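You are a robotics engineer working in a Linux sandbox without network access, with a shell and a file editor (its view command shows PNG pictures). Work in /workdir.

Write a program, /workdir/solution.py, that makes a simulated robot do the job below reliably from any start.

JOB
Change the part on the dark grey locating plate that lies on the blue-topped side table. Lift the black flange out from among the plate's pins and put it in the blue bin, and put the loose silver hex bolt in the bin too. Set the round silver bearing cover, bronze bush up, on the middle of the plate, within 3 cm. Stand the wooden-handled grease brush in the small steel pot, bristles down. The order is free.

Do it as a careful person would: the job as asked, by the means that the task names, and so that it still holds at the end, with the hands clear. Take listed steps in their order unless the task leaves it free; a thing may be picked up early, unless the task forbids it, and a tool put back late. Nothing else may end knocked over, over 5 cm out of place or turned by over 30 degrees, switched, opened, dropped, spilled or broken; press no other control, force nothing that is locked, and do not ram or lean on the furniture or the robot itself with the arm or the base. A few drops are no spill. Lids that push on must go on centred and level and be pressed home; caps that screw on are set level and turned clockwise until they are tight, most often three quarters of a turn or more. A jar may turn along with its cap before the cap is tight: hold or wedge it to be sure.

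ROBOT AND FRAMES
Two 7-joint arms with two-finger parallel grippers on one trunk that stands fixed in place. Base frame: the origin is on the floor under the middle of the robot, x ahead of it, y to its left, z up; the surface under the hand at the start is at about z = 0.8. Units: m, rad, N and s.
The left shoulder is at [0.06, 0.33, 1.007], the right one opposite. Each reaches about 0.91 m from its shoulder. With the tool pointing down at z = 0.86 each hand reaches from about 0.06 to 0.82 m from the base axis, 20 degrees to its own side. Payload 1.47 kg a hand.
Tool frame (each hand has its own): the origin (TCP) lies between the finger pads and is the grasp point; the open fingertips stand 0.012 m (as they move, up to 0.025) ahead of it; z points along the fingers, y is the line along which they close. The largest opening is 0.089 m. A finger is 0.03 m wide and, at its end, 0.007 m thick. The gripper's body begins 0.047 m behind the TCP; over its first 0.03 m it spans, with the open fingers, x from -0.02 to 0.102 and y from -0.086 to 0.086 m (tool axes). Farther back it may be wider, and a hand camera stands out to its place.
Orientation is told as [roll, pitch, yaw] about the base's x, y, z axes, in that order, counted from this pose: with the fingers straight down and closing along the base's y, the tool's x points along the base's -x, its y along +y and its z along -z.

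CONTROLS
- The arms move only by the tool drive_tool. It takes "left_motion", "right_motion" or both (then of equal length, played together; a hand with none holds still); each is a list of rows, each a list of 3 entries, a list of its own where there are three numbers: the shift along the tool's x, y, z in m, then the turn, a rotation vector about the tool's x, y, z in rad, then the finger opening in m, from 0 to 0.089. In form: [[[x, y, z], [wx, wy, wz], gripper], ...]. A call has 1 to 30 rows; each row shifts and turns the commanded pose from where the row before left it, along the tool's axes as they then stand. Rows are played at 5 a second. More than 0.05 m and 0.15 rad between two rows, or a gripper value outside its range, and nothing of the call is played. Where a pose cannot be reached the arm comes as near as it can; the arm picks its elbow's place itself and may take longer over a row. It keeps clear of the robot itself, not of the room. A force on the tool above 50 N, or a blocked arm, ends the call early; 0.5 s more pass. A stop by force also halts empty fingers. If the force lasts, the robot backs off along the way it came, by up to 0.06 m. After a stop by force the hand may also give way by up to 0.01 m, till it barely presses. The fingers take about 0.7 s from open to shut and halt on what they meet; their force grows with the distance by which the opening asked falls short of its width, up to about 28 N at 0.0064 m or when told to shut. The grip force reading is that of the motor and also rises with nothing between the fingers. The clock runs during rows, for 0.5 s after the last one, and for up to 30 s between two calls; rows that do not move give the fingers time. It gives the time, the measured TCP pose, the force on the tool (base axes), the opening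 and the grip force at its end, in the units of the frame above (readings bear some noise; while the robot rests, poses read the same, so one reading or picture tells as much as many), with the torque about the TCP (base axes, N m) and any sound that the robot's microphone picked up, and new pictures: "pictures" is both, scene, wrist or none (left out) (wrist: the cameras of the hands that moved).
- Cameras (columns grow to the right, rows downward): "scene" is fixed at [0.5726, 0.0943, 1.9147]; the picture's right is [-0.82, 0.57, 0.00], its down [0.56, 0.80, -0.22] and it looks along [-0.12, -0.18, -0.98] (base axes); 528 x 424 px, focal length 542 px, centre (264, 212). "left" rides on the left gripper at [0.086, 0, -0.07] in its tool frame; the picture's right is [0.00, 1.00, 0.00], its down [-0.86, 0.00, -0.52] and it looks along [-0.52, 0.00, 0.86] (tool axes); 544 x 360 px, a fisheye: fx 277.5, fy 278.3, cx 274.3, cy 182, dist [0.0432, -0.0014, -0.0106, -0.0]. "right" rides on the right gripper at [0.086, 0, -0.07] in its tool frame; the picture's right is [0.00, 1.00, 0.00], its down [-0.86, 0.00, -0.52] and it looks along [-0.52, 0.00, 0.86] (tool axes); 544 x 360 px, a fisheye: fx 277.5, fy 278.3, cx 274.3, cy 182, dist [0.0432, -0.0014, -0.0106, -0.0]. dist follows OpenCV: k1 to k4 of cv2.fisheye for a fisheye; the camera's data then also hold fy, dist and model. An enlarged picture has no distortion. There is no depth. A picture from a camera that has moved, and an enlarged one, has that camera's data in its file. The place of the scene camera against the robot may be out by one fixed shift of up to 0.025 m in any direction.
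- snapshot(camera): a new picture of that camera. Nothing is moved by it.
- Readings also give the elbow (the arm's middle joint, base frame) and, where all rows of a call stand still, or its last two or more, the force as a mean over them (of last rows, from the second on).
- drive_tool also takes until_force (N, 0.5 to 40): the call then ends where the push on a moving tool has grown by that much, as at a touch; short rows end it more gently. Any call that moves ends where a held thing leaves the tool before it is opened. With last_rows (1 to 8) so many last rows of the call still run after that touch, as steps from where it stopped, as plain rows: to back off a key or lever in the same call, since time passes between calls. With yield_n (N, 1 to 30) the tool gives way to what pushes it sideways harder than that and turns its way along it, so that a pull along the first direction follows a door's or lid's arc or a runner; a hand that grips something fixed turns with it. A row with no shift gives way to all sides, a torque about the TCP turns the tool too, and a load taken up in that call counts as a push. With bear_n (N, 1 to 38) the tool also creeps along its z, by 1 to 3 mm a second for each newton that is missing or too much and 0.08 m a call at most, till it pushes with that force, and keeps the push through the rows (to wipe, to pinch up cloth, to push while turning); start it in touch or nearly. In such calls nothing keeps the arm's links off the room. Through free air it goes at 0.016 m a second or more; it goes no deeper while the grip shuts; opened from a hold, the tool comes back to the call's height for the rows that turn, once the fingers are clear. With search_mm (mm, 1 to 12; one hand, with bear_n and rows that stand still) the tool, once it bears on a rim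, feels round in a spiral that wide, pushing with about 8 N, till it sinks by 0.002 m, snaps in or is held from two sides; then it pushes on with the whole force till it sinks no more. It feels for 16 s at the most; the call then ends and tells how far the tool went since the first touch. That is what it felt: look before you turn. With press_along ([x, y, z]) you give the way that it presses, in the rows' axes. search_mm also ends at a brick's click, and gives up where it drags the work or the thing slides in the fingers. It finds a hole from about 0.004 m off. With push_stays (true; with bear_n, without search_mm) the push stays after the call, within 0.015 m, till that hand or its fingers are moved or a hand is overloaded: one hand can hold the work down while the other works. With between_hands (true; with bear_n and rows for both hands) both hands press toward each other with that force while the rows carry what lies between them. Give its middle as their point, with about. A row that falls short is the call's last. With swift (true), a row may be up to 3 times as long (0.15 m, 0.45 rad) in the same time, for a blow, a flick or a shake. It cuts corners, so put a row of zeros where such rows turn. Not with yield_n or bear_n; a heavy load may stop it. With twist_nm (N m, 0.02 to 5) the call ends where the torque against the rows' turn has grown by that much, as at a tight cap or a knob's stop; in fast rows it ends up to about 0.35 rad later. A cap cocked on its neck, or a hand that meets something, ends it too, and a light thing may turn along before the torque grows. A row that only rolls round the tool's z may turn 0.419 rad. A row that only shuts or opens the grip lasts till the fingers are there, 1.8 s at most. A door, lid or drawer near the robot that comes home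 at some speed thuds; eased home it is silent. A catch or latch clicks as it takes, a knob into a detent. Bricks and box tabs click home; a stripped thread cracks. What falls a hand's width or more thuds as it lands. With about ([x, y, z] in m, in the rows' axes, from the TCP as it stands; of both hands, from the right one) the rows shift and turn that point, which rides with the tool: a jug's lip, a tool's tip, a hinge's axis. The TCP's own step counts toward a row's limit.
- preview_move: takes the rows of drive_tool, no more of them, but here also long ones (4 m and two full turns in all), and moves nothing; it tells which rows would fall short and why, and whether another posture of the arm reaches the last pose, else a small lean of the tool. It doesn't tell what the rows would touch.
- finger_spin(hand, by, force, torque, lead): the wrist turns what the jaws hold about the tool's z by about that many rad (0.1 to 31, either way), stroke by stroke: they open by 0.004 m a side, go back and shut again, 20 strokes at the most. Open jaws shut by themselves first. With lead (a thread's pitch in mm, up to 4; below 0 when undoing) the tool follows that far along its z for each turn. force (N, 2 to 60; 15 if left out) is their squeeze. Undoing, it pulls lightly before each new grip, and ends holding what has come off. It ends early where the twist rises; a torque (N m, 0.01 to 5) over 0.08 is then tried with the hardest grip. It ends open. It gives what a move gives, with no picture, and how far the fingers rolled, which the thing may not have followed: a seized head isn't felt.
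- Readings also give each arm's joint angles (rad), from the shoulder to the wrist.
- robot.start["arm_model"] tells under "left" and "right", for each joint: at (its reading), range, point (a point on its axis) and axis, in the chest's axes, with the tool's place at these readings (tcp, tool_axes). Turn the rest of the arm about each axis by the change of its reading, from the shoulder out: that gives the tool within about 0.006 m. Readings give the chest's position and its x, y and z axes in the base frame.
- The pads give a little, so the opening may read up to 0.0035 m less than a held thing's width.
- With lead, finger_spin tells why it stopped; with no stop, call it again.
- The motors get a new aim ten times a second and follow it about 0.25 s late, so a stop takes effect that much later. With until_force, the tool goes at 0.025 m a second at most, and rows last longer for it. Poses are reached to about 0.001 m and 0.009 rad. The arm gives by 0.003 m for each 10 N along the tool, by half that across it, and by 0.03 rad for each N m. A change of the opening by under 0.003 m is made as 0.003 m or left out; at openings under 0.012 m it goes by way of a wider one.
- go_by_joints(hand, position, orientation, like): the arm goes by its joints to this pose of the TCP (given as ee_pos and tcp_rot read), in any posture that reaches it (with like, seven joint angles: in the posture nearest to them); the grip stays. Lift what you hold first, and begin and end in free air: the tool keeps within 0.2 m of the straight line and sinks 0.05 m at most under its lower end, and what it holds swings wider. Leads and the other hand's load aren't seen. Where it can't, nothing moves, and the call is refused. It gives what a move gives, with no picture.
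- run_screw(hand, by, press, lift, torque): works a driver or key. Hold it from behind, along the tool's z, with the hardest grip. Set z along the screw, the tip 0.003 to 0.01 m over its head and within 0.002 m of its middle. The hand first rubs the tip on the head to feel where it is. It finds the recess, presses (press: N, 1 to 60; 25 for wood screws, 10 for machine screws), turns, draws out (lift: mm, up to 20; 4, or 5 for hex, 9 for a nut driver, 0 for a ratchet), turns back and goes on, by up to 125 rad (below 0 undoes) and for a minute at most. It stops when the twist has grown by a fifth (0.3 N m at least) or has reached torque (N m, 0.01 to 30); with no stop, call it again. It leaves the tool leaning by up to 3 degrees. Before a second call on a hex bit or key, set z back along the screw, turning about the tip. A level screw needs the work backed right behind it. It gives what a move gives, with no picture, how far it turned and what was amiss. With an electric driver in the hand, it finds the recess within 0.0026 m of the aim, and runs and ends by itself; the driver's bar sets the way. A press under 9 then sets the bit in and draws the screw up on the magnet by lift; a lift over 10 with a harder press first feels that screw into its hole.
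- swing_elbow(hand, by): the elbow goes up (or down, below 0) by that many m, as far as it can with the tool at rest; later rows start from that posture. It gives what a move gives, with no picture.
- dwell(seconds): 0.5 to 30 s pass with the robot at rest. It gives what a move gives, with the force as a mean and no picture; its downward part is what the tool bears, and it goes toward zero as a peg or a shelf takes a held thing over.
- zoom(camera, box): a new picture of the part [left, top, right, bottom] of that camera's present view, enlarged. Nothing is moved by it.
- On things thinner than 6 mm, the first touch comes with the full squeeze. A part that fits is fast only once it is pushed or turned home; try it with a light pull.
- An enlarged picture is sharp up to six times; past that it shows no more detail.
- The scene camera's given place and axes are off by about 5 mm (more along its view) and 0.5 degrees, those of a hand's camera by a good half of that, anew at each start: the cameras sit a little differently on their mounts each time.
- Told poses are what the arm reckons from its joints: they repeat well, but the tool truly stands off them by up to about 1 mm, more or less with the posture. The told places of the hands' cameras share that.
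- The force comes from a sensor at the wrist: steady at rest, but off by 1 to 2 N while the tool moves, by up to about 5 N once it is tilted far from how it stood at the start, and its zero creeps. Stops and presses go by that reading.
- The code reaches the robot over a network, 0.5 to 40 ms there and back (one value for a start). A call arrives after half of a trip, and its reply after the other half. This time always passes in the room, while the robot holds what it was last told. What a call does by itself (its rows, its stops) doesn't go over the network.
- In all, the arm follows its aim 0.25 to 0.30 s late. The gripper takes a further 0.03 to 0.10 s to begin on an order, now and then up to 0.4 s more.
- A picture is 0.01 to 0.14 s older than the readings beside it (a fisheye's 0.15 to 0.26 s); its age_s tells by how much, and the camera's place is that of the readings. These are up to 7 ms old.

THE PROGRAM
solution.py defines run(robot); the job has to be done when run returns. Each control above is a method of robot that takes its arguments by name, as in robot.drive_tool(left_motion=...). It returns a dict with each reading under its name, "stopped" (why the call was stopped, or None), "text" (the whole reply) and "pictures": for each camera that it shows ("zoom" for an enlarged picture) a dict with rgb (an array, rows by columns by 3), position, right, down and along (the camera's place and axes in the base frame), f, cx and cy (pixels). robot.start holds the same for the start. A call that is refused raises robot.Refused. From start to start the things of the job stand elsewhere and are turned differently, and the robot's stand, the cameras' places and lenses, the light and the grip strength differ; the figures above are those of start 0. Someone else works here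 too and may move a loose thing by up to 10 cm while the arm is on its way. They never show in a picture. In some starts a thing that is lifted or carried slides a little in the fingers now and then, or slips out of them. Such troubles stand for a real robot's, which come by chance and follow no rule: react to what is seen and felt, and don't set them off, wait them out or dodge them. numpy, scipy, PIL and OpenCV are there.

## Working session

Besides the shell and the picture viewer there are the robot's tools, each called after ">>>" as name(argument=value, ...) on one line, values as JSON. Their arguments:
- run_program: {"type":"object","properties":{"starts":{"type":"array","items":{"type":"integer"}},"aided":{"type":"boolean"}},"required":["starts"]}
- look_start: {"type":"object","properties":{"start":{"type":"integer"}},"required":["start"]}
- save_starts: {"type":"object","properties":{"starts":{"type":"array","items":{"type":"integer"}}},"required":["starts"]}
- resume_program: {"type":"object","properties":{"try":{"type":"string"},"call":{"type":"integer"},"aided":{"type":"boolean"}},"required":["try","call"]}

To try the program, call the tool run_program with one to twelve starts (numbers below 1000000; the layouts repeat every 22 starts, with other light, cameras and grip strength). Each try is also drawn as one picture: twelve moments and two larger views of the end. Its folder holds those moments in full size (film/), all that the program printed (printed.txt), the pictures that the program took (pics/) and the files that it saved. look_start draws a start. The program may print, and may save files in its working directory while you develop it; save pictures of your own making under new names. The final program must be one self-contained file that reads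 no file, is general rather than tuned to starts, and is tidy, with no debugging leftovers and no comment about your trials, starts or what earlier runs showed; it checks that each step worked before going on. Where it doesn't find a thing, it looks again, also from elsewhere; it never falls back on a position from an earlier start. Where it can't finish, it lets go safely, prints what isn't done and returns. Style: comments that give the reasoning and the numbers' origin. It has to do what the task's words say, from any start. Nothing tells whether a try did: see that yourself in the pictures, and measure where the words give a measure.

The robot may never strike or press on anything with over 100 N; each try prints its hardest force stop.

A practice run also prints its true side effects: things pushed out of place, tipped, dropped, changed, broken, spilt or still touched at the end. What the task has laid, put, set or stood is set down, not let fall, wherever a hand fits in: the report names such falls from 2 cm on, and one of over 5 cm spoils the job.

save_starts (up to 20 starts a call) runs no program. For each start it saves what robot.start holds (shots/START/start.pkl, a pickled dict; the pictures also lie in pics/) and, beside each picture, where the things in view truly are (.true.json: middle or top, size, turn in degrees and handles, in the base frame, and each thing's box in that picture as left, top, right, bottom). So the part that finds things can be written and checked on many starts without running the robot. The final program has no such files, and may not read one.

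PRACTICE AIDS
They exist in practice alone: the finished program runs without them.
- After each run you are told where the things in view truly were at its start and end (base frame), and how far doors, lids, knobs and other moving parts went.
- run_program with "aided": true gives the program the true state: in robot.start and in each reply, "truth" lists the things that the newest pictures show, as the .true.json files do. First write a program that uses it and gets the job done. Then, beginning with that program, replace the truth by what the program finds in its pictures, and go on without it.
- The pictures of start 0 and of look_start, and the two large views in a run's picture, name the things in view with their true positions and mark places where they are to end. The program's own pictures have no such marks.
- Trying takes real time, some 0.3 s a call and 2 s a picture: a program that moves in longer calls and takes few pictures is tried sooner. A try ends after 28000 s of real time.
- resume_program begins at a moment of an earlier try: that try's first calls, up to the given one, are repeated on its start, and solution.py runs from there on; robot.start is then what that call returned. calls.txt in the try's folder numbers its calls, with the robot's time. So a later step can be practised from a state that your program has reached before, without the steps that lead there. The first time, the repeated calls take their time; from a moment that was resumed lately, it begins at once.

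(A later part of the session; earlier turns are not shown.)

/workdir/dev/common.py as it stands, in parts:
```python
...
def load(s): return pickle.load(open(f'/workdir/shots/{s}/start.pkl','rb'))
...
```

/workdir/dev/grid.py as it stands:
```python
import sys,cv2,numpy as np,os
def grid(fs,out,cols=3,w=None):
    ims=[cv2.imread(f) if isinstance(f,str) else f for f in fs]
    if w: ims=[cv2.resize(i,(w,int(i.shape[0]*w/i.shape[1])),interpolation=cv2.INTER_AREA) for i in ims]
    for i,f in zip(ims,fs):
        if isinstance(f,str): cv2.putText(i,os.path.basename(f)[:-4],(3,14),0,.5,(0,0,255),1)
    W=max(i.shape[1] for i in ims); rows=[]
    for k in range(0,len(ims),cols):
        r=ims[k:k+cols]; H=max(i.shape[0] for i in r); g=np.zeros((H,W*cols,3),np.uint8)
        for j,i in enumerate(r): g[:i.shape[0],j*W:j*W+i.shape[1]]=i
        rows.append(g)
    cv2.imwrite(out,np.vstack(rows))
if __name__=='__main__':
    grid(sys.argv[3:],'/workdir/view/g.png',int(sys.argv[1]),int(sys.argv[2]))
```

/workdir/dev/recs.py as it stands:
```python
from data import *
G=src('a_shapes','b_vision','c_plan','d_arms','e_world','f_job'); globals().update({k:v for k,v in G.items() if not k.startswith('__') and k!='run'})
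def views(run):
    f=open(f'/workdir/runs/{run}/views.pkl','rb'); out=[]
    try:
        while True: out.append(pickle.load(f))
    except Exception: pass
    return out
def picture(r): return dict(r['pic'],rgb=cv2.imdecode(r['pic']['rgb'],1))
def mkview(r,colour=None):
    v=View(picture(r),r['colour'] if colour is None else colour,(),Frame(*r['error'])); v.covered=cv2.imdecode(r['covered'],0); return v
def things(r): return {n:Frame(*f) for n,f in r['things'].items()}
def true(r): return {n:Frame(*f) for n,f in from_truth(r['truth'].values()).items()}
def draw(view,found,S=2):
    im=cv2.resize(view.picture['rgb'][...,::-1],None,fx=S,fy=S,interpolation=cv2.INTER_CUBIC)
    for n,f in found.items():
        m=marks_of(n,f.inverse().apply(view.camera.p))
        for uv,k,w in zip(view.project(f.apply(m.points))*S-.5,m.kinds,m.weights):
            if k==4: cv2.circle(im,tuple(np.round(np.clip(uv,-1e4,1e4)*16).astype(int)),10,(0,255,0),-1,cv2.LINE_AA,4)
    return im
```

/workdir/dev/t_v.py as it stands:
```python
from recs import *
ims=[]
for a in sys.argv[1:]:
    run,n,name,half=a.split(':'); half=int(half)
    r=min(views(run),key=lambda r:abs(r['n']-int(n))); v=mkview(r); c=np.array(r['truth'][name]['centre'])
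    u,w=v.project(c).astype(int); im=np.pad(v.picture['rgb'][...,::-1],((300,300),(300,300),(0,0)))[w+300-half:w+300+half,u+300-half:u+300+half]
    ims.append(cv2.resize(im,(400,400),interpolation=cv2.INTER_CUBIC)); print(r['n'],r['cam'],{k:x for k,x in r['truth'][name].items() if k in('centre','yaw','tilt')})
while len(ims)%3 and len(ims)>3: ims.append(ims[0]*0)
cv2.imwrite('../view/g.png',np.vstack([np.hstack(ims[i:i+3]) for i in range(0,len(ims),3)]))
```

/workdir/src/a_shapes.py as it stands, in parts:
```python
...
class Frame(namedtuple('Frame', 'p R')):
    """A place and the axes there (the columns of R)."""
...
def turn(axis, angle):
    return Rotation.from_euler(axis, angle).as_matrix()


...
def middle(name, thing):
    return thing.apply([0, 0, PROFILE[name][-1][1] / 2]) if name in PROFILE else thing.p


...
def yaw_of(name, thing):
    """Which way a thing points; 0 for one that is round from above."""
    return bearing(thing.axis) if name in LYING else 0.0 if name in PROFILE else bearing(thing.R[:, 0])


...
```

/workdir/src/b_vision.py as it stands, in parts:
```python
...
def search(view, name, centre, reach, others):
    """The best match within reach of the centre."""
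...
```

```bash
cd /workdir; head -40 runs/016_start120/log.txt | cut -c1-230; echo; grep -B9 -A6 "could not be set" runs/016_start77/log.txt | cut -c1-230; echo;  grep -B12 -A8 "could not be set" runs/016_start121/log.txt | cut -c1-230; grep -B6 "not where" runs/016_start121/log.txt | cut -c1-230; grep -B5 "fingers closed" runs/016_start137/log.txt runs/015_start132/log.txt -h | cut -c1-200
```

```text
 10  20.1 survey pla 24!! bin 20!! fla 24!! cov 23!! pot 23!! bru 21!! bol 22!! missing [] []
 18  35.8 survey pla 2 bin 2 fla 1 cov 1 pot 1 bru 2 bol 1 missing [] []
 19  35.8 PLAN flange staged right room 14 h50 t42 [ 0.779 -0.052  0.856] -> right room 20 h30 t42 [ 0.492 -0.067  0.842]
 21  45.5 look right flange pla 2 bin 2 fla 3 cov 1 pot 2 bru 2 bol 1
 23  49.1 look right flange pla 2 bin 2 fla 3 cov 1 pot 2 bru 2 bol 1
 25  52.4 look right flange pla 2 bin 2 fla 2 cov 1 pot 2 bru 2 bol 1
 28  58.1 look right None pla 2 bin 2 cov 1 pot 3 bru 2 bol 1 *fla 2 [-0.003  0.002  0.009] 0.0469
 29  58.1   put True right room 20 h30 t42 [ 0.491 -0.066  0.841]
 32  62.6 look right None pla 2 bin 0 cov 1 pot 3 bru 2 bol 1 *fla 1 [-0.004  0.002  0.011] 0.0465
 34  69.4 look right None pla 2 bin 0 cov 3 pot 3 bru 2 bol 1 *fla 2 [-0.005  0.002  0.011] 0.0465
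 35  72.5 stop stopped in row 11 (right hand): the force on the tool changed by as much as was asked; the [([0.4913, -0.0657, 0.8468], [-0.2, 0.4, -9.7], 0.0465)]
 36  72.5 look right None pla 2 bin 0 cov 3 pot 3 bru 2 bol 1 *fla 2 [-0.005  0.002  0.011] 0.0465
 38  77.4 DONE flange
 45  84.9 survey pla 2 bin 0 fla 1 cov 3 pot 3 bru 1 bol 1 missing [] []
 46  84.9 PLAN flange  right room 20 h30 t8 [ 0.501 -0.06   0.854] -> right room 8 h20 t8 [0.499 0.136 0.857]
 48  94.5 look right flange pla 2 bin 0 fla 2 cov 3 pot 3 bru 1 bol 1
 50  98.4 look right flange pla 2 bin 0 fla 2 cov 3 pot 3 bru 1 bol 1
 52 102.1 look right flange pla 2 bin 0 fla 2 cov 3 pot 3 bru 1 bol 1
 55 107.4 look right None pla 2 bin 0 cov 1 pot 3 bru 1 bol 1 *fla 1 [-0.008  0.001  0.02 ] 0.0465
 56 107.4   put False right room 8 h20 t8 [0.498 0.138 0.857]
 58 109.5 stop stopped in row 6 (right hand): the held thing left the tool; the commanded pose is now the [([0.4935, 0.0759, 0.9993], [0.0, 0.0, 0.0], 0.0)]
 58 109.5 SETBACK in transfer stopped in row 6 (right hand): the held thing left the tool; the commanded pose is now the measured one
 65 118.5 survey pla 2 bin 2 cov 1 pot 3 bru 1 bol 662!! missing ['flange'] [('flange', [0.419, -0.016, 0.835], 123)]
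 77 147.1 SETBACK in transfer no grip on the bolt is in reach and has room
 83 154.2 survey pla 2 bin 2 cov 1 pot 3 bru 1 bol 662!! missing ['flange'] [('flange', [0.419, -0.016, 0.835], 123)]
 96 183.8 PLAN cover  right room 20 h20 t35 [ 0.59  -0.159  0.838] -> right room 14 h50 t35 [ 0.782 -0.05   0.852]
 98 186.9 look right cover pla 2 bin 2 cov 2 pot 3 bru 1 bol 662!!
100 191.4 look right cover pla 2 bin 2 cov 2 pot 3 bru 1 bol 662!!
102 194.8 look right cover pla 2 bin 2 cov 2 pot 3 bru 1 bol 662!!
105 199.6 look right None pla 2 bin 2 pot 3 bru 1 bol 662!! *cov 2 [-0.008  0.001  0.012] 0.0521
106 199.6   put False right room 14 h50 t34 [ 0.78  -0.05   0.851]
109 202.7 look right plate pla 2 bin 2 pot 1 bru 1 bol 662!! *cov 2 [-0.008  0.001  0.012] 0.0521
111 209.0 look right plate pla 2 bin 2 pot 1 bru 1 bol 662!! *cov 2 [-0.008  0.001  0.012] 0.0521
111 209.0   put False right room 10 h50 t35 [ 0.781 -0.05   0.851]
112 212.5 stop stopped in row 11 (right hand): the force on the tool changed by as much as was asked; the [([0.7818, -0.0504, 0.8529], [0.0, 0.0, -0.8], 0.0521)]
113 212.5 look right plate pla 1 bin 2 pot 1 bru 1 bol 662!! *cov 2 [-0.008  0.001  0.012] 0.0521
113 212.5   put False right room 14 h50 t35 [ 0.78 -0.05  0.85]
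115 216.6 DONE cover
122 224.9 survey pla 1 bin 2 cov 1 pot 1 bru 1 bol 662!! missing ['flange'] [('flange', [0.419, -0.016, 0.835], 123)]
135 253.8 PLAN brush  right room 20 h358 t20 [ 0.332 -0.155  0.83 ] -> right room 14 h-100 t-70 [0.663 0.137 0.916]

 94 162.6   put False left room 8 h-60 t0 [0.451 0.221 0.83 ]
 96 169.0   follow bin None (360, 544, 3)
100 169.0 look left bin pla 2 bin 2 fla 1 cov 2 pot 1 bru 2 *bol 0 [0.005 0.    0.018] 0.0099
101 172.3 stop stopped in row 7 (left hand): the force on the tool changed by as much as was asked; the c [([0.4516, 0.2213, 0.8406], [0.0, -0.2, -0.1], 0.0097)]
102 172.3   follow bin None (360, 544, 3)
106 172.3 look left bin pla 2 bin 2 fla 1 cov 2 pot 1 bru 2 *bol 1 [0.005 0.    0.018] 0.0097
107 175.1 stop stopped in row 5 (left hand): the force on the tool changed by as much as was asked; the c [([0.4511, 0.2211, 0.8392], [0.0, 0.2, -0.1], 0.0097)]
108 175.1   follow bin None (360, 544, 3)
112 175.1 look left bin pla 2 bin 2 fla 1 cov 2 pot 1 bru 2 *bol 1 [0.005 0.    0.018] 0.0097
112 175.1 SETBACK in transfer the bolt could not be set down
114 177.5 look left None pla 2 bin 2 fla 2 cov 2 pot 1 bru 2 *bol 1 [0.005 0.    0.018] 0.0097
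115 177.5   put True left room 20 h-40 t0 [ 0.446 -0.032  0.827]
119 183.2 look left None pla 2 bin 2 fla 2 cov 2 pot 1 bru 2 *bol 1 [0.005 0.    0.018] 0.0097
121 189.4 look left None pla 2 bin 2 fla 2 cov 2 pot 1 bru 2 *bol 1 [0.005 0.    0.018] 0.0097
122 191.9 stop stopped in row 8 (left hand): the force on the tool changed by as much as was asked; the c [([0.4464, -0.0322, 0.8352], [0.5, 0.0, -0.2], 0.0097)]
123 191.9 look left None pla 2 bin 2 fla 2 cov 2 pot 1 bru 2 *bol 1 [0.005 0.    0.018] 0.0097

227 404.2 survey pla 0 bin 0 fla 1 cov 2 pot 1 bru 1 bol 3 missing [] []
228 404.2 PLAN brush  left room 20 h1 t20 [ 0.33  -0.156  0.83 ] -> left room 14 h80 t-70 [ 0.608 -0.177  0.916]
231 417.3 look left brush pla 0 bin 0 fla 1 cov 2 pot 1 bru 1 bol 3
233 422.1 look left brush pla 0 bin 0 fla 1 cov 2 pot 1 bru 0 bol 3
235 425.6 look left brush pla 0 bin 0 fla 1 cov 2 pot 1 bru 0 bol 3
238 431.2 look left None pla 0 bin 0 fla 0 cov 2 pot 1 bol 3 *bru 1 [0.021 0.    0.028] 0.02
239 431.2   put False left room 14 h80 t-71 [ 0.608 -0.176  0.915]
242 436.5   follow pot None (360, 544, 3)
246 436.5   follow pot None (848, 1056, 3)
246 436.5 look left pot pla 0 bin 0 fla 0 cov 2 pot 1 bol 3 *bru 1 [0.02  0.    0.029] 0.02
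246 436.5   put False left room 10 h80 t-72 [ 0.608 -0.173  0.914]
248 442.9 look left pot pla 0 bin 0 fla 0 cov 2 pot 1 bol 3 *bru 1 [0.02  0.    0.029] 0.02
249 447.1 SETBACK in transfer the brush could not be set down
251 448.3 look left None pla 0 bin 0 fla 0 cov 2 pot 1 bol 3 *bru 2 [0.02  0.    0.029] 0.02
252 448.3   put True left room 20 h0 t20 [ 0.421 -0.035  0.832]
255 459.0 stop stopped in row 6 (left hand): the force on the tool changed by as much as was asked; the c [([0.6115, -0.1762, 0.9136], [-1.3, 1.2, 2.1], 0.02)]
264 471.5 survey pla 0 bin 1 fla 1 cov 2 pot 1 bol 3 missing [] []
264 471.5 END cpu 103
182 326.7 survey pla 3 bin 0 fla 1 cov 2 pot 1 bru 1 bol 3 missing [] []
183 326.7 PLAN cover  right room 14 h50 t42 [ 0.753 -0.077  0.852] -> right room 14 h50 t42 [ 0.778 -0.051  0.852]
185 337.8 look right cover pla 2 bin 0 fla 1 cov 1 pot 1 bru 1 bol 3
187 341.7 look right cover pla 1 bin 0 fla 1 cov 0 pot 1 bru 1 bol 3
189 345.5   follow cover False (360, 544, 3)
193 345.5   follow cover None (848, 1056, 3)
193 345.5 SETBACK in transfer the cover is not where it was
 57  98.5 survey pla 2 bin 1 fla 2 cov 2 pot 2 bru 2 bol 1 missing [] []
 58  98.5 PLAN bolt  right room 10 h399 t15 [ 0.32  -0.056  0.83 ] -> right room 8 h40 t15 [0.307 0.064 0.833]
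 60 109.9 look right bolt pla 2 bin 1 fla 2 cov 1 pot 1 bru 1 bol 1
 62 114.8 look right bolt pla 2 bin 1 fla 2 cov 1 pot 1 bru 1 bol 1
 64 118.2 look right bolt pla 2 bin 1 fla 2 cov 1 pot 1 bru 1 bol 1
 66 121.7 SETBACK in transfer the fingers closed to 0.017 m instead of 0.010 m
--
 86 144.1 survey pla 2 bin 1 fla 2 cov 1 pot 1 bru 1 bol 2 missing [] []
 87 144.1 PLAN bolt  left room 6 h219 t-10 [ 0.319 -0.006  0.829] -> left room 8 h-10 t-10 [0.33  0.122 0.833]
 89 156.9 look left bolt pla 2 bin 1 fla 2 cov 1 pot 1 bru 2 bol 1
 91 161.9 look left bolt pla 2 bin 1 fla 2 cov 1 pot 1 bru 2 bol 1
 93 165.3 look left bolt pla 2 bin 1 fla 2 cov 1 pot 1 bru 2 bol 1
 95 169.7 SETBACK in transfer the fingers closed to 0.017 m instead of 0.010 m
```

View /workdir/runs/016_start120/film.png

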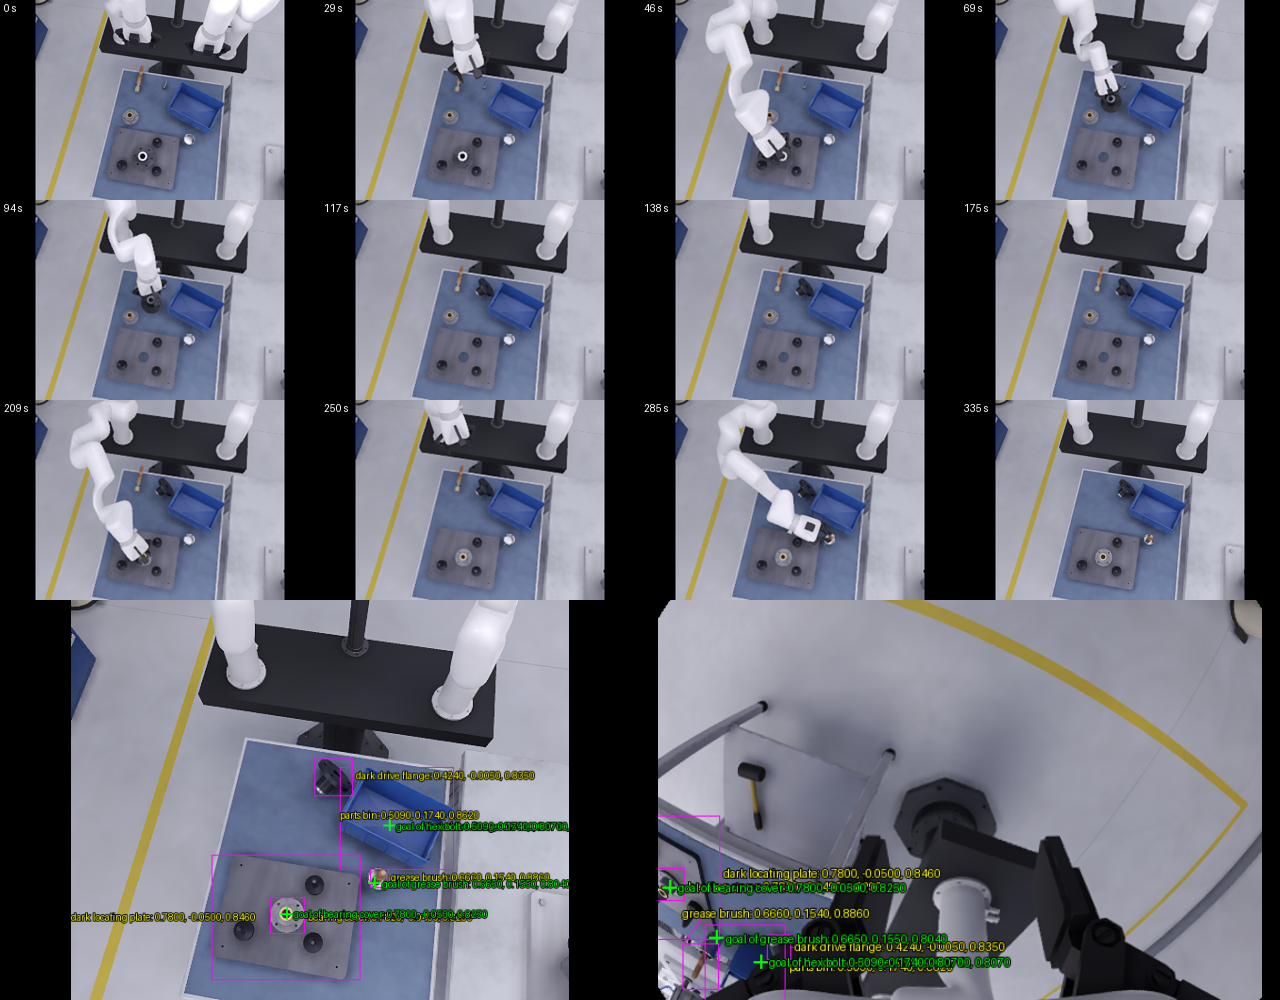

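```bash
cd /workdir && ls runs | tail -3 && sed -n 246,258p runs/016_start121/calls.txt && cd dev && python t_v.py 016_start120:65:flange:70 016_start120:68:flange:90 016_start120:70:flange:90 016_start120:75:flange:90 015_start137:104:cover:70 014_start126:45:flange:70; grep -n survey ../runs/014_start126/log.txt | head -4 | cut -c1-200; cat data.py
```

```text
016_start47
016_start70
016_start77
246 436.8 s zoom
247 442.9 s drive_tool
248 442.9 s snapshot
249 447.1 s drive_tool
250 448.3 s drive_tool
251 448.3 s snapshot
252 448.5 s preview_move
253 450.9 s drive_tool
254 457.4 s drive_tool
255 459.0 s drive_tool
256 460.6 s drive_tool
257 462.9 s drive_tool
258 463.8 s drive_tool
65 scene {'centre': [0.419, -0.016, 0.835], 'yaw': 38.0, 'tilt': 123}
67 left {'centre': [0.419, -0.016, 0.835], 'yaw': 38.0, 'tilt': 123}
69 left {'centre': [0.419, -0.016, 0.835], 'yaw': 38.0, 'tilt': 123}
75 right {'centre': [0.419, -0.016, 0.835], 'yaw': 38.0, 'tilt': 123}
104 scene {'centre': [0.468, 0.055, 0.83], 'yaw': -120.0, 'tilt': 128}
43 left {'centre': [0.712, -0.045, 0.879], 'yaw': -72.0, 'tilt': 57}
1: 10  20.1 survey pla 12!! bin 10!! fla 11!! cov 12!! pot 13!! bru 13!! bol 12!! missing [] []
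2: 18  38.7 survey pla 2 bin 3 fla 1 cov 2 pot 1 bru 2 bol 2 missing [] []
11: 37  74.8 survey pla 2 bin 3 cov 2 pot 2 bru 2 bol 2 missing ['flange'] [('flange', [0.712, -0.045, 0.879], 57)]
25: 84 152.8 survey pla 2 bin 1 cov 2 pot 2 bru 2 bol 2 missing ['flange'] [('flange', [0.712, -0.045, 0.879], 57)]
import sys,glob,os; sys.path.insert(0,'/workdir/dev')
from common import *
from grid import grid
def src(*names):
    g={}
    for n in names: exec(compile(open(f'/workdir/src/{n}.py').read(),n,'exec'),g)
    return g
S=src('a_shapes'); globals().update({k:v for k,v in S.items() if not k.startswith('__')})
NAMES={'dark drive flange':'flange','parts bin':'bin','hex bolt':'bolt','bearing cover':'cover','dark locating plate':'plate','grease brush':'brush','brush pot':'pot'}
def from_truth(tr):
    T={}
    for t in tr:
        if t['name'] not in NAMES or 'centre' not in t: continue
        n=NAMES[t['name']]; c=np.array(t['centre']); yaw=np.radians(t['yaw']+90)
        if n in('plate','bin'): T[n]=Frame(np.array([c[0],c[1],.8]),turn('z',yaw))
        elif n in ('brush','bolt'):
            R=turn('z',yaw)@turn('y',-np.pi/2); T[n]=Frame(c-R[:,2]*PROFILE[n][-1][1]/2,R)
        else: T[n]=Frame(c-UP*(.03 if n=='cover' else PROFILE[n][-1][1])/2,np.eye(3))
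    return T
RUNS=sorted(os.path.basename(p) for p in glob.glob('/workdir/runs/006*'))
```

View /workdir/view/g.png

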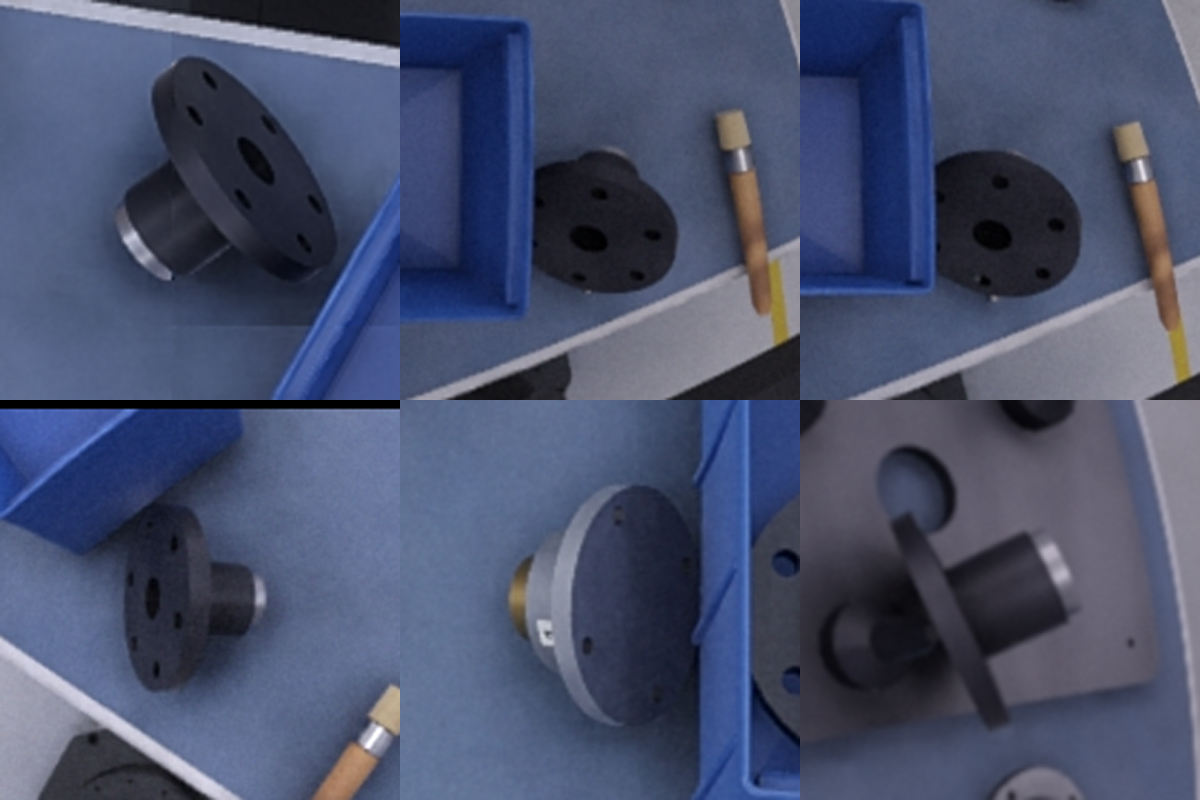

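```bash
cd /workdir && grep -B7 -A5 "cover slipped" runs/015_start129/log.txt | cut -c1-200; cd dev; cat > t_w.py <<'P'
from recs import *
ims=[]
for a in sys.argv[1:]:
    run,n=a.split(':'); R=views(run); i=int(np.argmin([abs(r['n']-int(n)) for r in R])); r=R[i]; v=mkview(r); T=things(r)
    if r['load']:
        h=r['load'][1]; rd=r['readings']; T[r['load'][0]]=Frame(np.array(rd[h+'_ee_pos']),turn('xyz',rd[h+'_tcp_rot'])@np.diag([-1.,1,-1]))@Frame(*r['load'][2])
    ims.append(cv2.resize(draw(v,T),(660,437),interpolation=cv2.INTER_AREA)); print(r['n'],r['cam'],{n:(t['centre'],t['yaw'],t['tilt']) for n,t in r['truth'].items() if n in('bolt','brush')},'bolt' in T and (middle('bolt',T['bolt']).round(4),np.degrees(yaw_of('bolt',T['bolt'])).round()))
if len(ims)%2: ims.append(ims[0]*0)
cv2.imwrite('../view/g.png',np.vstack([np.hstack(ims[i:i+2]) for i in range(0,len(ims),2)]))
P
python t_w.py 016_start137:64 015_start132:93 016_start77:102 016_start77:123 016_start121:248 016_start121:251; sed -n '/ 66 121.7/,+8p' ../runs/016_start137/log.txt | cut -c1-160; grep -h "force on the tool changed" -A1 ../runs/01[56]*/log.txt | grep -B1 '\*bru' | grep stop | sed 's/the force.*the c//' | cut -c1-150
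```

```text
194 331.1 look right cover pla 2 bin 3 fla 0 cov 1 pot 1 bru 1 bol 2
197 335.9 look right None pla 2 bin 3 fla 0 pot 1 bru 1 bol 2 *cov 2 [-0.008  0.     0.012] 0.0504
198 335.9   put False right room 14 h50 t35 [ 0.781 -0.05   0.85 ]
201 338.8 look right plate pla 3 bin 3 fla 0 pot 1 bru 1 bol 2 *cov 2 [-0.007  0.     0.012] 0.0504
202 343.3 stop stopped in row 6 (right hand): the held thing left the tool; the commanded pose is now the [([0.7822, -0.0499, 0.8919], [0.0, -0.2, -0.3], 0.0136)]
203 343.3 look right plate pla 2 bin 3 fla 0 pot 1 bru 1 bol 2 *cov 2 [-0.007  0.     0.012] 0.0136
204 345.6 stop stopped in row 5 (right hand): the force on the tool changed by as much as was asked; the  [([0.7811, -0.0522, 0.8794], [-0.5, -0.6, 0.4], 0.0)]
204 345.6 SETBACK in transfer the cover slipped out of the fingers
212 355.7 survey pla 2 bin 3 fla 0 cov 3 pot 1 bru 1 bol 2 missing [] []
213 355.7 PLAN brush  left room 20 h358 t40 [ 0.314 -0.152  0.83 ] -> left room 20 h40 t-50 [0.475 0.016 0.934]
216 367.5 look left brush pla 2 bin 3 fla 0 cov 3 pot 1 bru 0 bol 2
218 372.4 look left brush pla 2 bin 3 fla 0 cov 3 pot 1 bru 1 bol 2
220 375.8 look left brush pla 2 bin 3 fla 0 cov 3 pot 1 bru 1 bol 2
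64 right {'bolt': ([0.326, -0.057, 0.807], -90.0, 95), 'brush': ([0.31, -0.205, 0.811], -90.0, 92)} (array([ 0.3266, -0.0573,  0.808 ]), np.float64(173.0))
93 left {'bolt': ([0.326, -0.007, 0.807], -90.0, 95), 'brush': ([0.31, -0.155, 0.811], -90.0, 92)} (array([ 0.3256, -0.0079,  0.808 ]), np.float64(173.0))
102 left {'bolt': ([0.455, 0.216, 0.817], -156.0, 84), 'brush': ([0.36, -0.155, 0.811], -90.0, 92)} (array([0.454 , 0.2169, 0.8223]), np.float64(120.0))
123 left {'bolt': ([0.451, -0.036, 0.812], -137.0, 84), 'brush': ([0.36, -0.155, 0.811], -90.0, 92)} (array([ 0.4501, -0.0352,  0.8169]), np.float64(140.0))
248 left {'bolt': ([0.543, 0.12, 0.811], -148.0, 95), 'brush': ([0.605, -0.194, 0.908], -11.0, 1)} (array([0.5408, 0.1177, 0.811 ]), np.float64(129.0))
251 left {'bolt': ([0.543, 0.119, 0.811], -148.0, 95), 'brush': ([0.611, -0.195, 0.888], -11.0, 2)} (array([0.5408, 0.1177, 0.811 ]), np.float64(129.0))
 66 121.7 SETBACK in transfer the fingers closed to 0.017 m instead of 0.010 m
 73 130.3 survey pla 2 bin 1 fla 2 cov 1 pot 1 bru 1 bol 1 missing [] []
 74 130.3 PLAN bolt  right room 14 h33 t15 [ 0.312 -0.061  0.83 ] -> right room 6 h40 t15 [0.306 0.063 0.833]
 76 142.4 look right bolt pla 2 bin 1 fla 2 cov 1 pot 1 bru 1 bol 1
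 78 147.3 look right bolt pla 2 bin 1 fla 2 cov 1 pot 1 bru 1 bol 1
 80 150.7 look right bolt pla 2 bin 1 fla 2 cov 1 pot 1 bru 1 bol 2
 82 154.3 stop stopped in row 6 (right hand): the held thing left the tool; the commanded pose is now the [([0.3766, -0.1376, 0.8491], [0.0, -0.6, 0.3], 0.0)]
 82 154.3 SETBACK in transfer stopped in row 6 (right hand): the held thing left the tool; the commanded pose is now the measured one
 90 163.3 survey pla 2 bin 1 fla 2 cov 1 pot 1 bru 1 bol 1 missing [] []
200 342.0 stop stopped in row 11 (left hand): the force on the tool changed by as much as was asked; the  [([0.4695, -0.0667, 0.9323], [-0.1, -0.7, 0.
251 428.6 stop stopped in row 11 (left hand): the force on the tool changed by as much as was asked; the  [([0.476, 0.0164, 0.9345], [0.2, -0.1, 0.1],
190 319.1 stop stopped in row 11 (left hand): the force on the tool changed by as much as was asked; the  [([0.3097, -0.0819, 0.9304], [0.0, 0.5, 0.5]
166 283.6 stop stopped in row 12 (left hand): the force on the tool changed by as much as was asked; the  [([0.5512, -0.0371, 0.9308], [-0.5, -0.9, 1.
164 278.9 stop stopped in row 11 (left hand): the force on the tool changed by as much as was asked; the  [([0.5646, -0.0225, 0.9301], [-0.1, 0.2, 0.2
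300 445.9 stop stopped in row 10 (left hand): the force on the tool changed by as much as was asked; the  [([0.4324, -0.0605, 0.8269], [-0.2, 0.2, 0.5
331 496.6 stop stopped in row 11 (right hand): the force on the tool changed by as much as was asked; the [([0.5308, -0.1112, 0.9324], [0.0, -0.1, -0.
138 227.1 stop stopped in row 11 (left hand): the force on the tool changed by as much as was asked; the  [([0.4928, -0.067, 0.9142], [-0.1, 0.5, 0.2]
145 237.4 stop stopped in row 11 (left hand): the force on the tool changed by as much as was asked; the  [([0.4414, -0.1016, 0.9138], [0.9, 2.5, -0.3
164 274.9 stop stopped in row 11 (left hand): the force on the tool changed by as much as was asked; the  [([0.5753, -0.0167, 0.9296], [-1.3, -2.0, 1.
169 274.1 stop stopped in row 11 (left hand): the force on the tool changed by as much as was asked; the  [([0.6575, 0.1365, 0.9316], [0.5, -0.2, -0.1
198 340.8 stop stopped in row 11 (left hand): the force on the tool changed by as much as was asked; the  [([0.6123, -0.1757, 0.9294], [-0.2, -0.3, 0.
178 302.5 stop stopped in row 11 (left hand): the force on the tool changed by as much as was asked; the  [([0.3106, -0.0822, 0.9313], [-0.3, 0.3, -0.
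166 277.1 stop stopped in row 11 (left hand): the force on the tool changed by as much as was asked; the  [([0.5777, -0.0029, 0.931], [0.5, 0.8, -1.1]
155 287.8 stop stopped in row 12 (right hand): the force on the tool changed by as much as was asked; the [([0.6638, 0.1324, 0.915], [0.8, -0.2, 1.6],
186 307.2 stop stopped in row 10 (right hand): the force on the tool changed by as much as was asked; the [([0.483, -0.0179, 0.9371], [-0.2, 0.6, 1.0]
212 360.1 stop stopped in row 11 (right hand): the force on the tool changed by as much as was asked; the [([0.5762, -0.0418, 0.933], [-0.2, -0.2, 0.5
220 375.3 stop stopped in row 11 (left hand): the force on the tool changed by as much as was asked; the  [([0.5608, -0.0362, 0.9156], [-0.6, 0.2, 1.9
174 309.9 stop stopped in row 11 (left hand): the force on the tool changed by as much as was asked; the  [([0.5446, -0.1175, 0.9148], [-0.6, 0.4, 0.2
221 375.5 stop stopped in row 11 (left hand): the force on the tool changed by as much as was asked; the  [([0.5193, -0.0609, 0.9317], [0.8, -0.2, 0.4
183 320.8 stop stopped in row 11 (left hand): the force on the tool changed by as much as was asked; the  [([0.5527, -0.0384, 0.9301], [-0.2, 0.4, 0.4
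212 356.7 stop stopped in row 11 (left hand): the force on the tool changed by as much as was asked; the  [([0.5646, -0.0224, 0.9292], [-0.7, -0.4, 1.
235 383.9 stop stopped in row 11 (left hand): the force on the tool changed by as much as was asked; the  [([0.6092, -0.1727, 0.9289], [0.0, -0.4, 0.6
```

View /workdir/view/g.png

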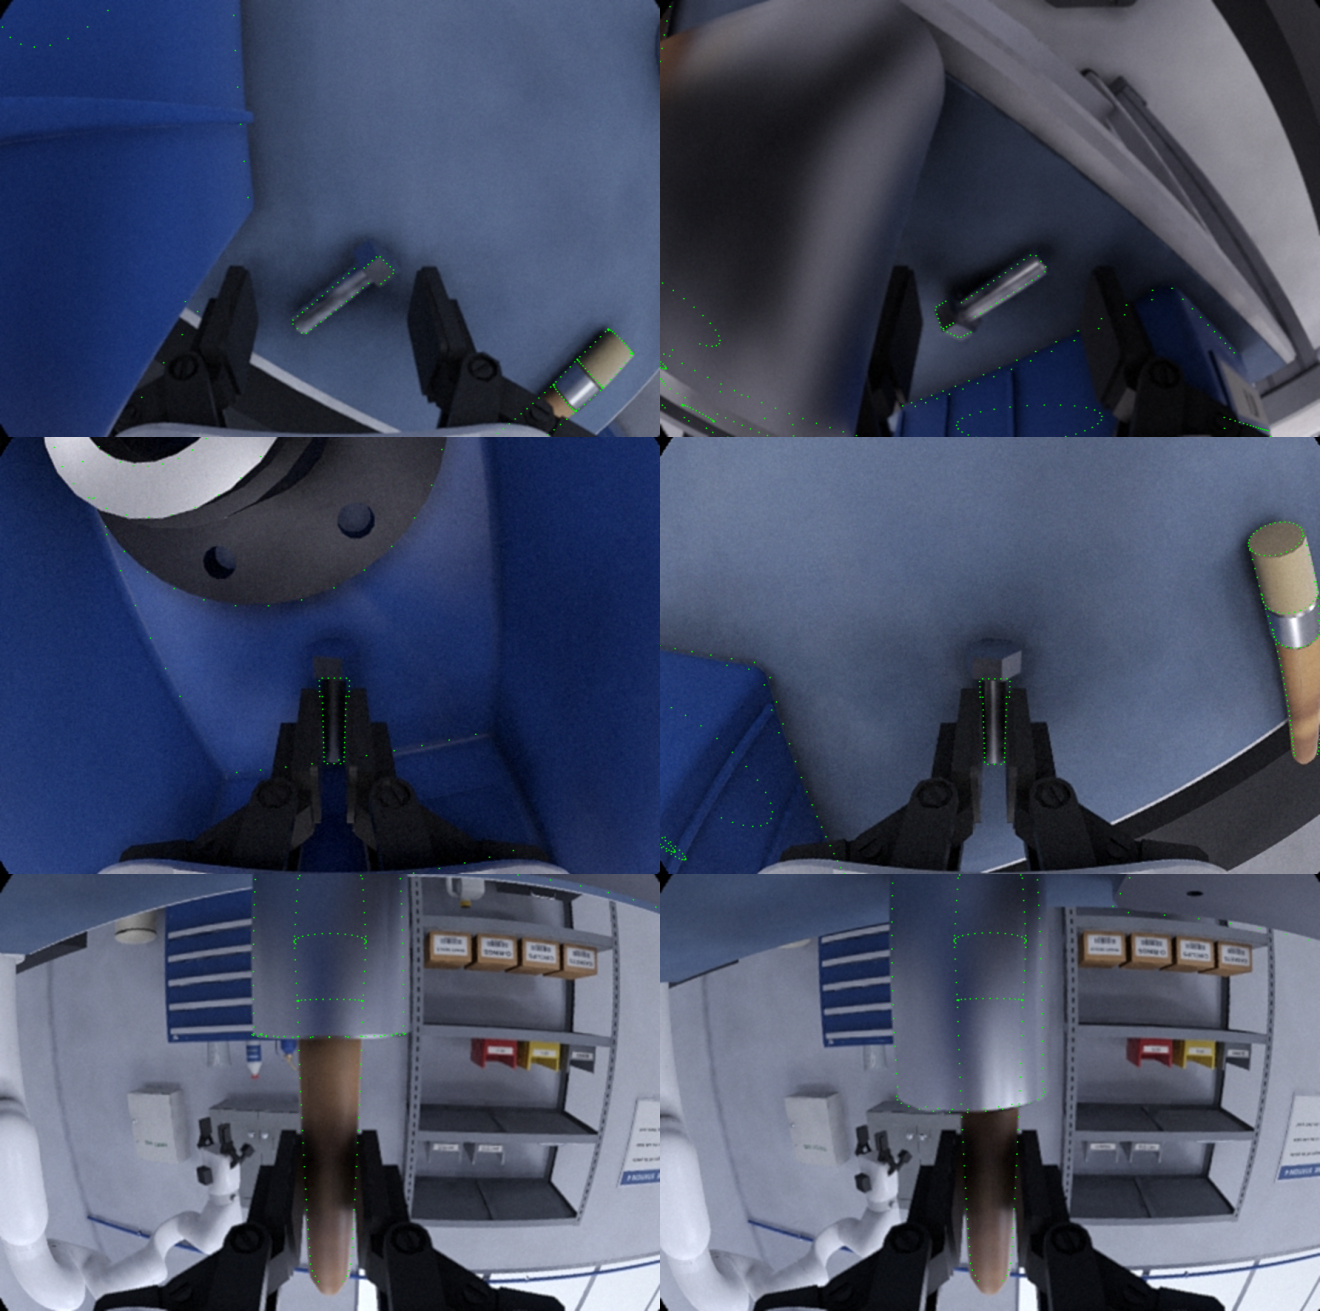

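```bash
cd /workdir/dev && cat > t_goal.py <<'P'
from recs import *
import re
tot=0
for run in sorted(os.listdir('../runs')):
    if run[:3]<'009' or not os.path.exists(f'../runs/{run}/log.txt'): continue
    last={}; name=None
    for l in open(f'../runs/{run}/log.txt'):
        m=re.search(r'PLAN (\w+)',l)
        if m: name=m[1]
        if re.search(r'stop .*left the tool',l): last[name]=l; tot+=1
        if 'DONE' in l: last.pop(name,None)
    for n,l in last.items(): print(run,n,l[:28],l[-62:-1])
print(tot)
np.set_printoptions(precision=2,suppress=True)
for r in views('016_start121'):
    if 236<r['n']<256: print(r['n'],r['readings']['left_ee_pos'],r['readings']['left_joint angles'],r['readings']['left_elbow'])
print(load(0)['arm_model']['left']['range'])
P
python t_goal.py; ls ../runs/016_start120; cat ../runs/016_start120/printed.txt | head -3
```

```text
009_start32 bolt  92 166.1 stop stopped in ro  now the [([0.5279, 0.2269, 0.9724], [-0.4, 0.1, -0.2], 0.0)]
009_start42 bolt 447 826.5 stop stopped in ro s now the [([0.4905, 0.1068, 0.9732], [0.3, -0.1, 0.9], 0.0)]
009_start42 brush 517 946.3 stop stopped in ro s now the  [([0.3097, -0.155, 0.9685], [0.4, 0.0, 0.7], 0.0)]
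013_start121 bolt 129 253.3 stop stopped in ro s now the [([0.4435, 0.2281, 0.9733], [0.0, 0.1, -0.2], 0.0)]
014_start126 flange  30  65.7 stop stopped in ro s now the [([0.671, -0.0091, 0.9898], [0.2, -0.5, 0.8], 0.0)]
014_start129 brush 176 324.7 stop stopped in ro  now the [([0.4257, -0.1129, 0.9224], [0.6, 0.1, -0.6], 0.0)]
015_start129 cover 202 343.3 stop stopped in ro  the [([0.7822, -0.0499, 0.8919], [0.0, -0.2, -0.3], 0.0136)]
015_start137 cover  97 167.9 stop stopped in ro  is now the [([0.4785, -0.02, 0.965], [0.0, -0.2, 0.5], 0.0)]
016_start120 flange  58 109.5 stop stopped in ro is now the [([0.4935, 0.0759, 0.9993], [0.0, 0.0, 0.0], 0.0)]
73
238 [0.3787, -0.024, 0.9766] [-0.161, -0.253, 1.045, 2.229, -0.066, 0.829, 0.935] [0.02, 0.278, 1.2971]
242 [0.6087, -0.1758, 1.0561] [-0.037, 0.906, 0.935, 1.237, 0.632, 0.85, 1.536] [0.3111, 0.297, 1.1631]
246 [0.6087, -0.1758, 1.0561] [-0.037, 0.906, 0.935, 1.237, 0.632, 0.85, 1.536] [0.3111, 0.297, 1.1631]
248 [0.6084, -0.1737, 0.9347] [-0.065, 1.086, 0.948, 1.328, 0.653, 0.737, 1.306] [0.3361, 0.3049, 1.117]
251 [0.6139, -0.1747, 0.9144] [-0.056, 1.133, 0.946, 1.311, 0.658, 0.717, 1.253] [0.34, 0.303, 1.1029]
[[-3.05433, 3.05433], [-2.02458, 2.05949], [-3.05433, 3.05433], [-0.05236, 3.15905], [-3.05433, 3.05433], [-1.65806, 3.10669], [-3.05433, 3.05433]]
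calls.txt
film
film.png
log.txt
noplan_165.pkl
noplan_169.pkl
noplan_173.pkl
noplan_177.pkl
noplan_181.pkl
noplan_185.pkl
noplan_189.pkl
noplan_77.pkl
pics
printed.txt
solution.py
views.pkl
Setback: stopped in row 6 (right hand): the held thing left the tool
Setback: no grip on the bolt is in reach and has room
Setback: no grip on the bolt is in reach and has room
```

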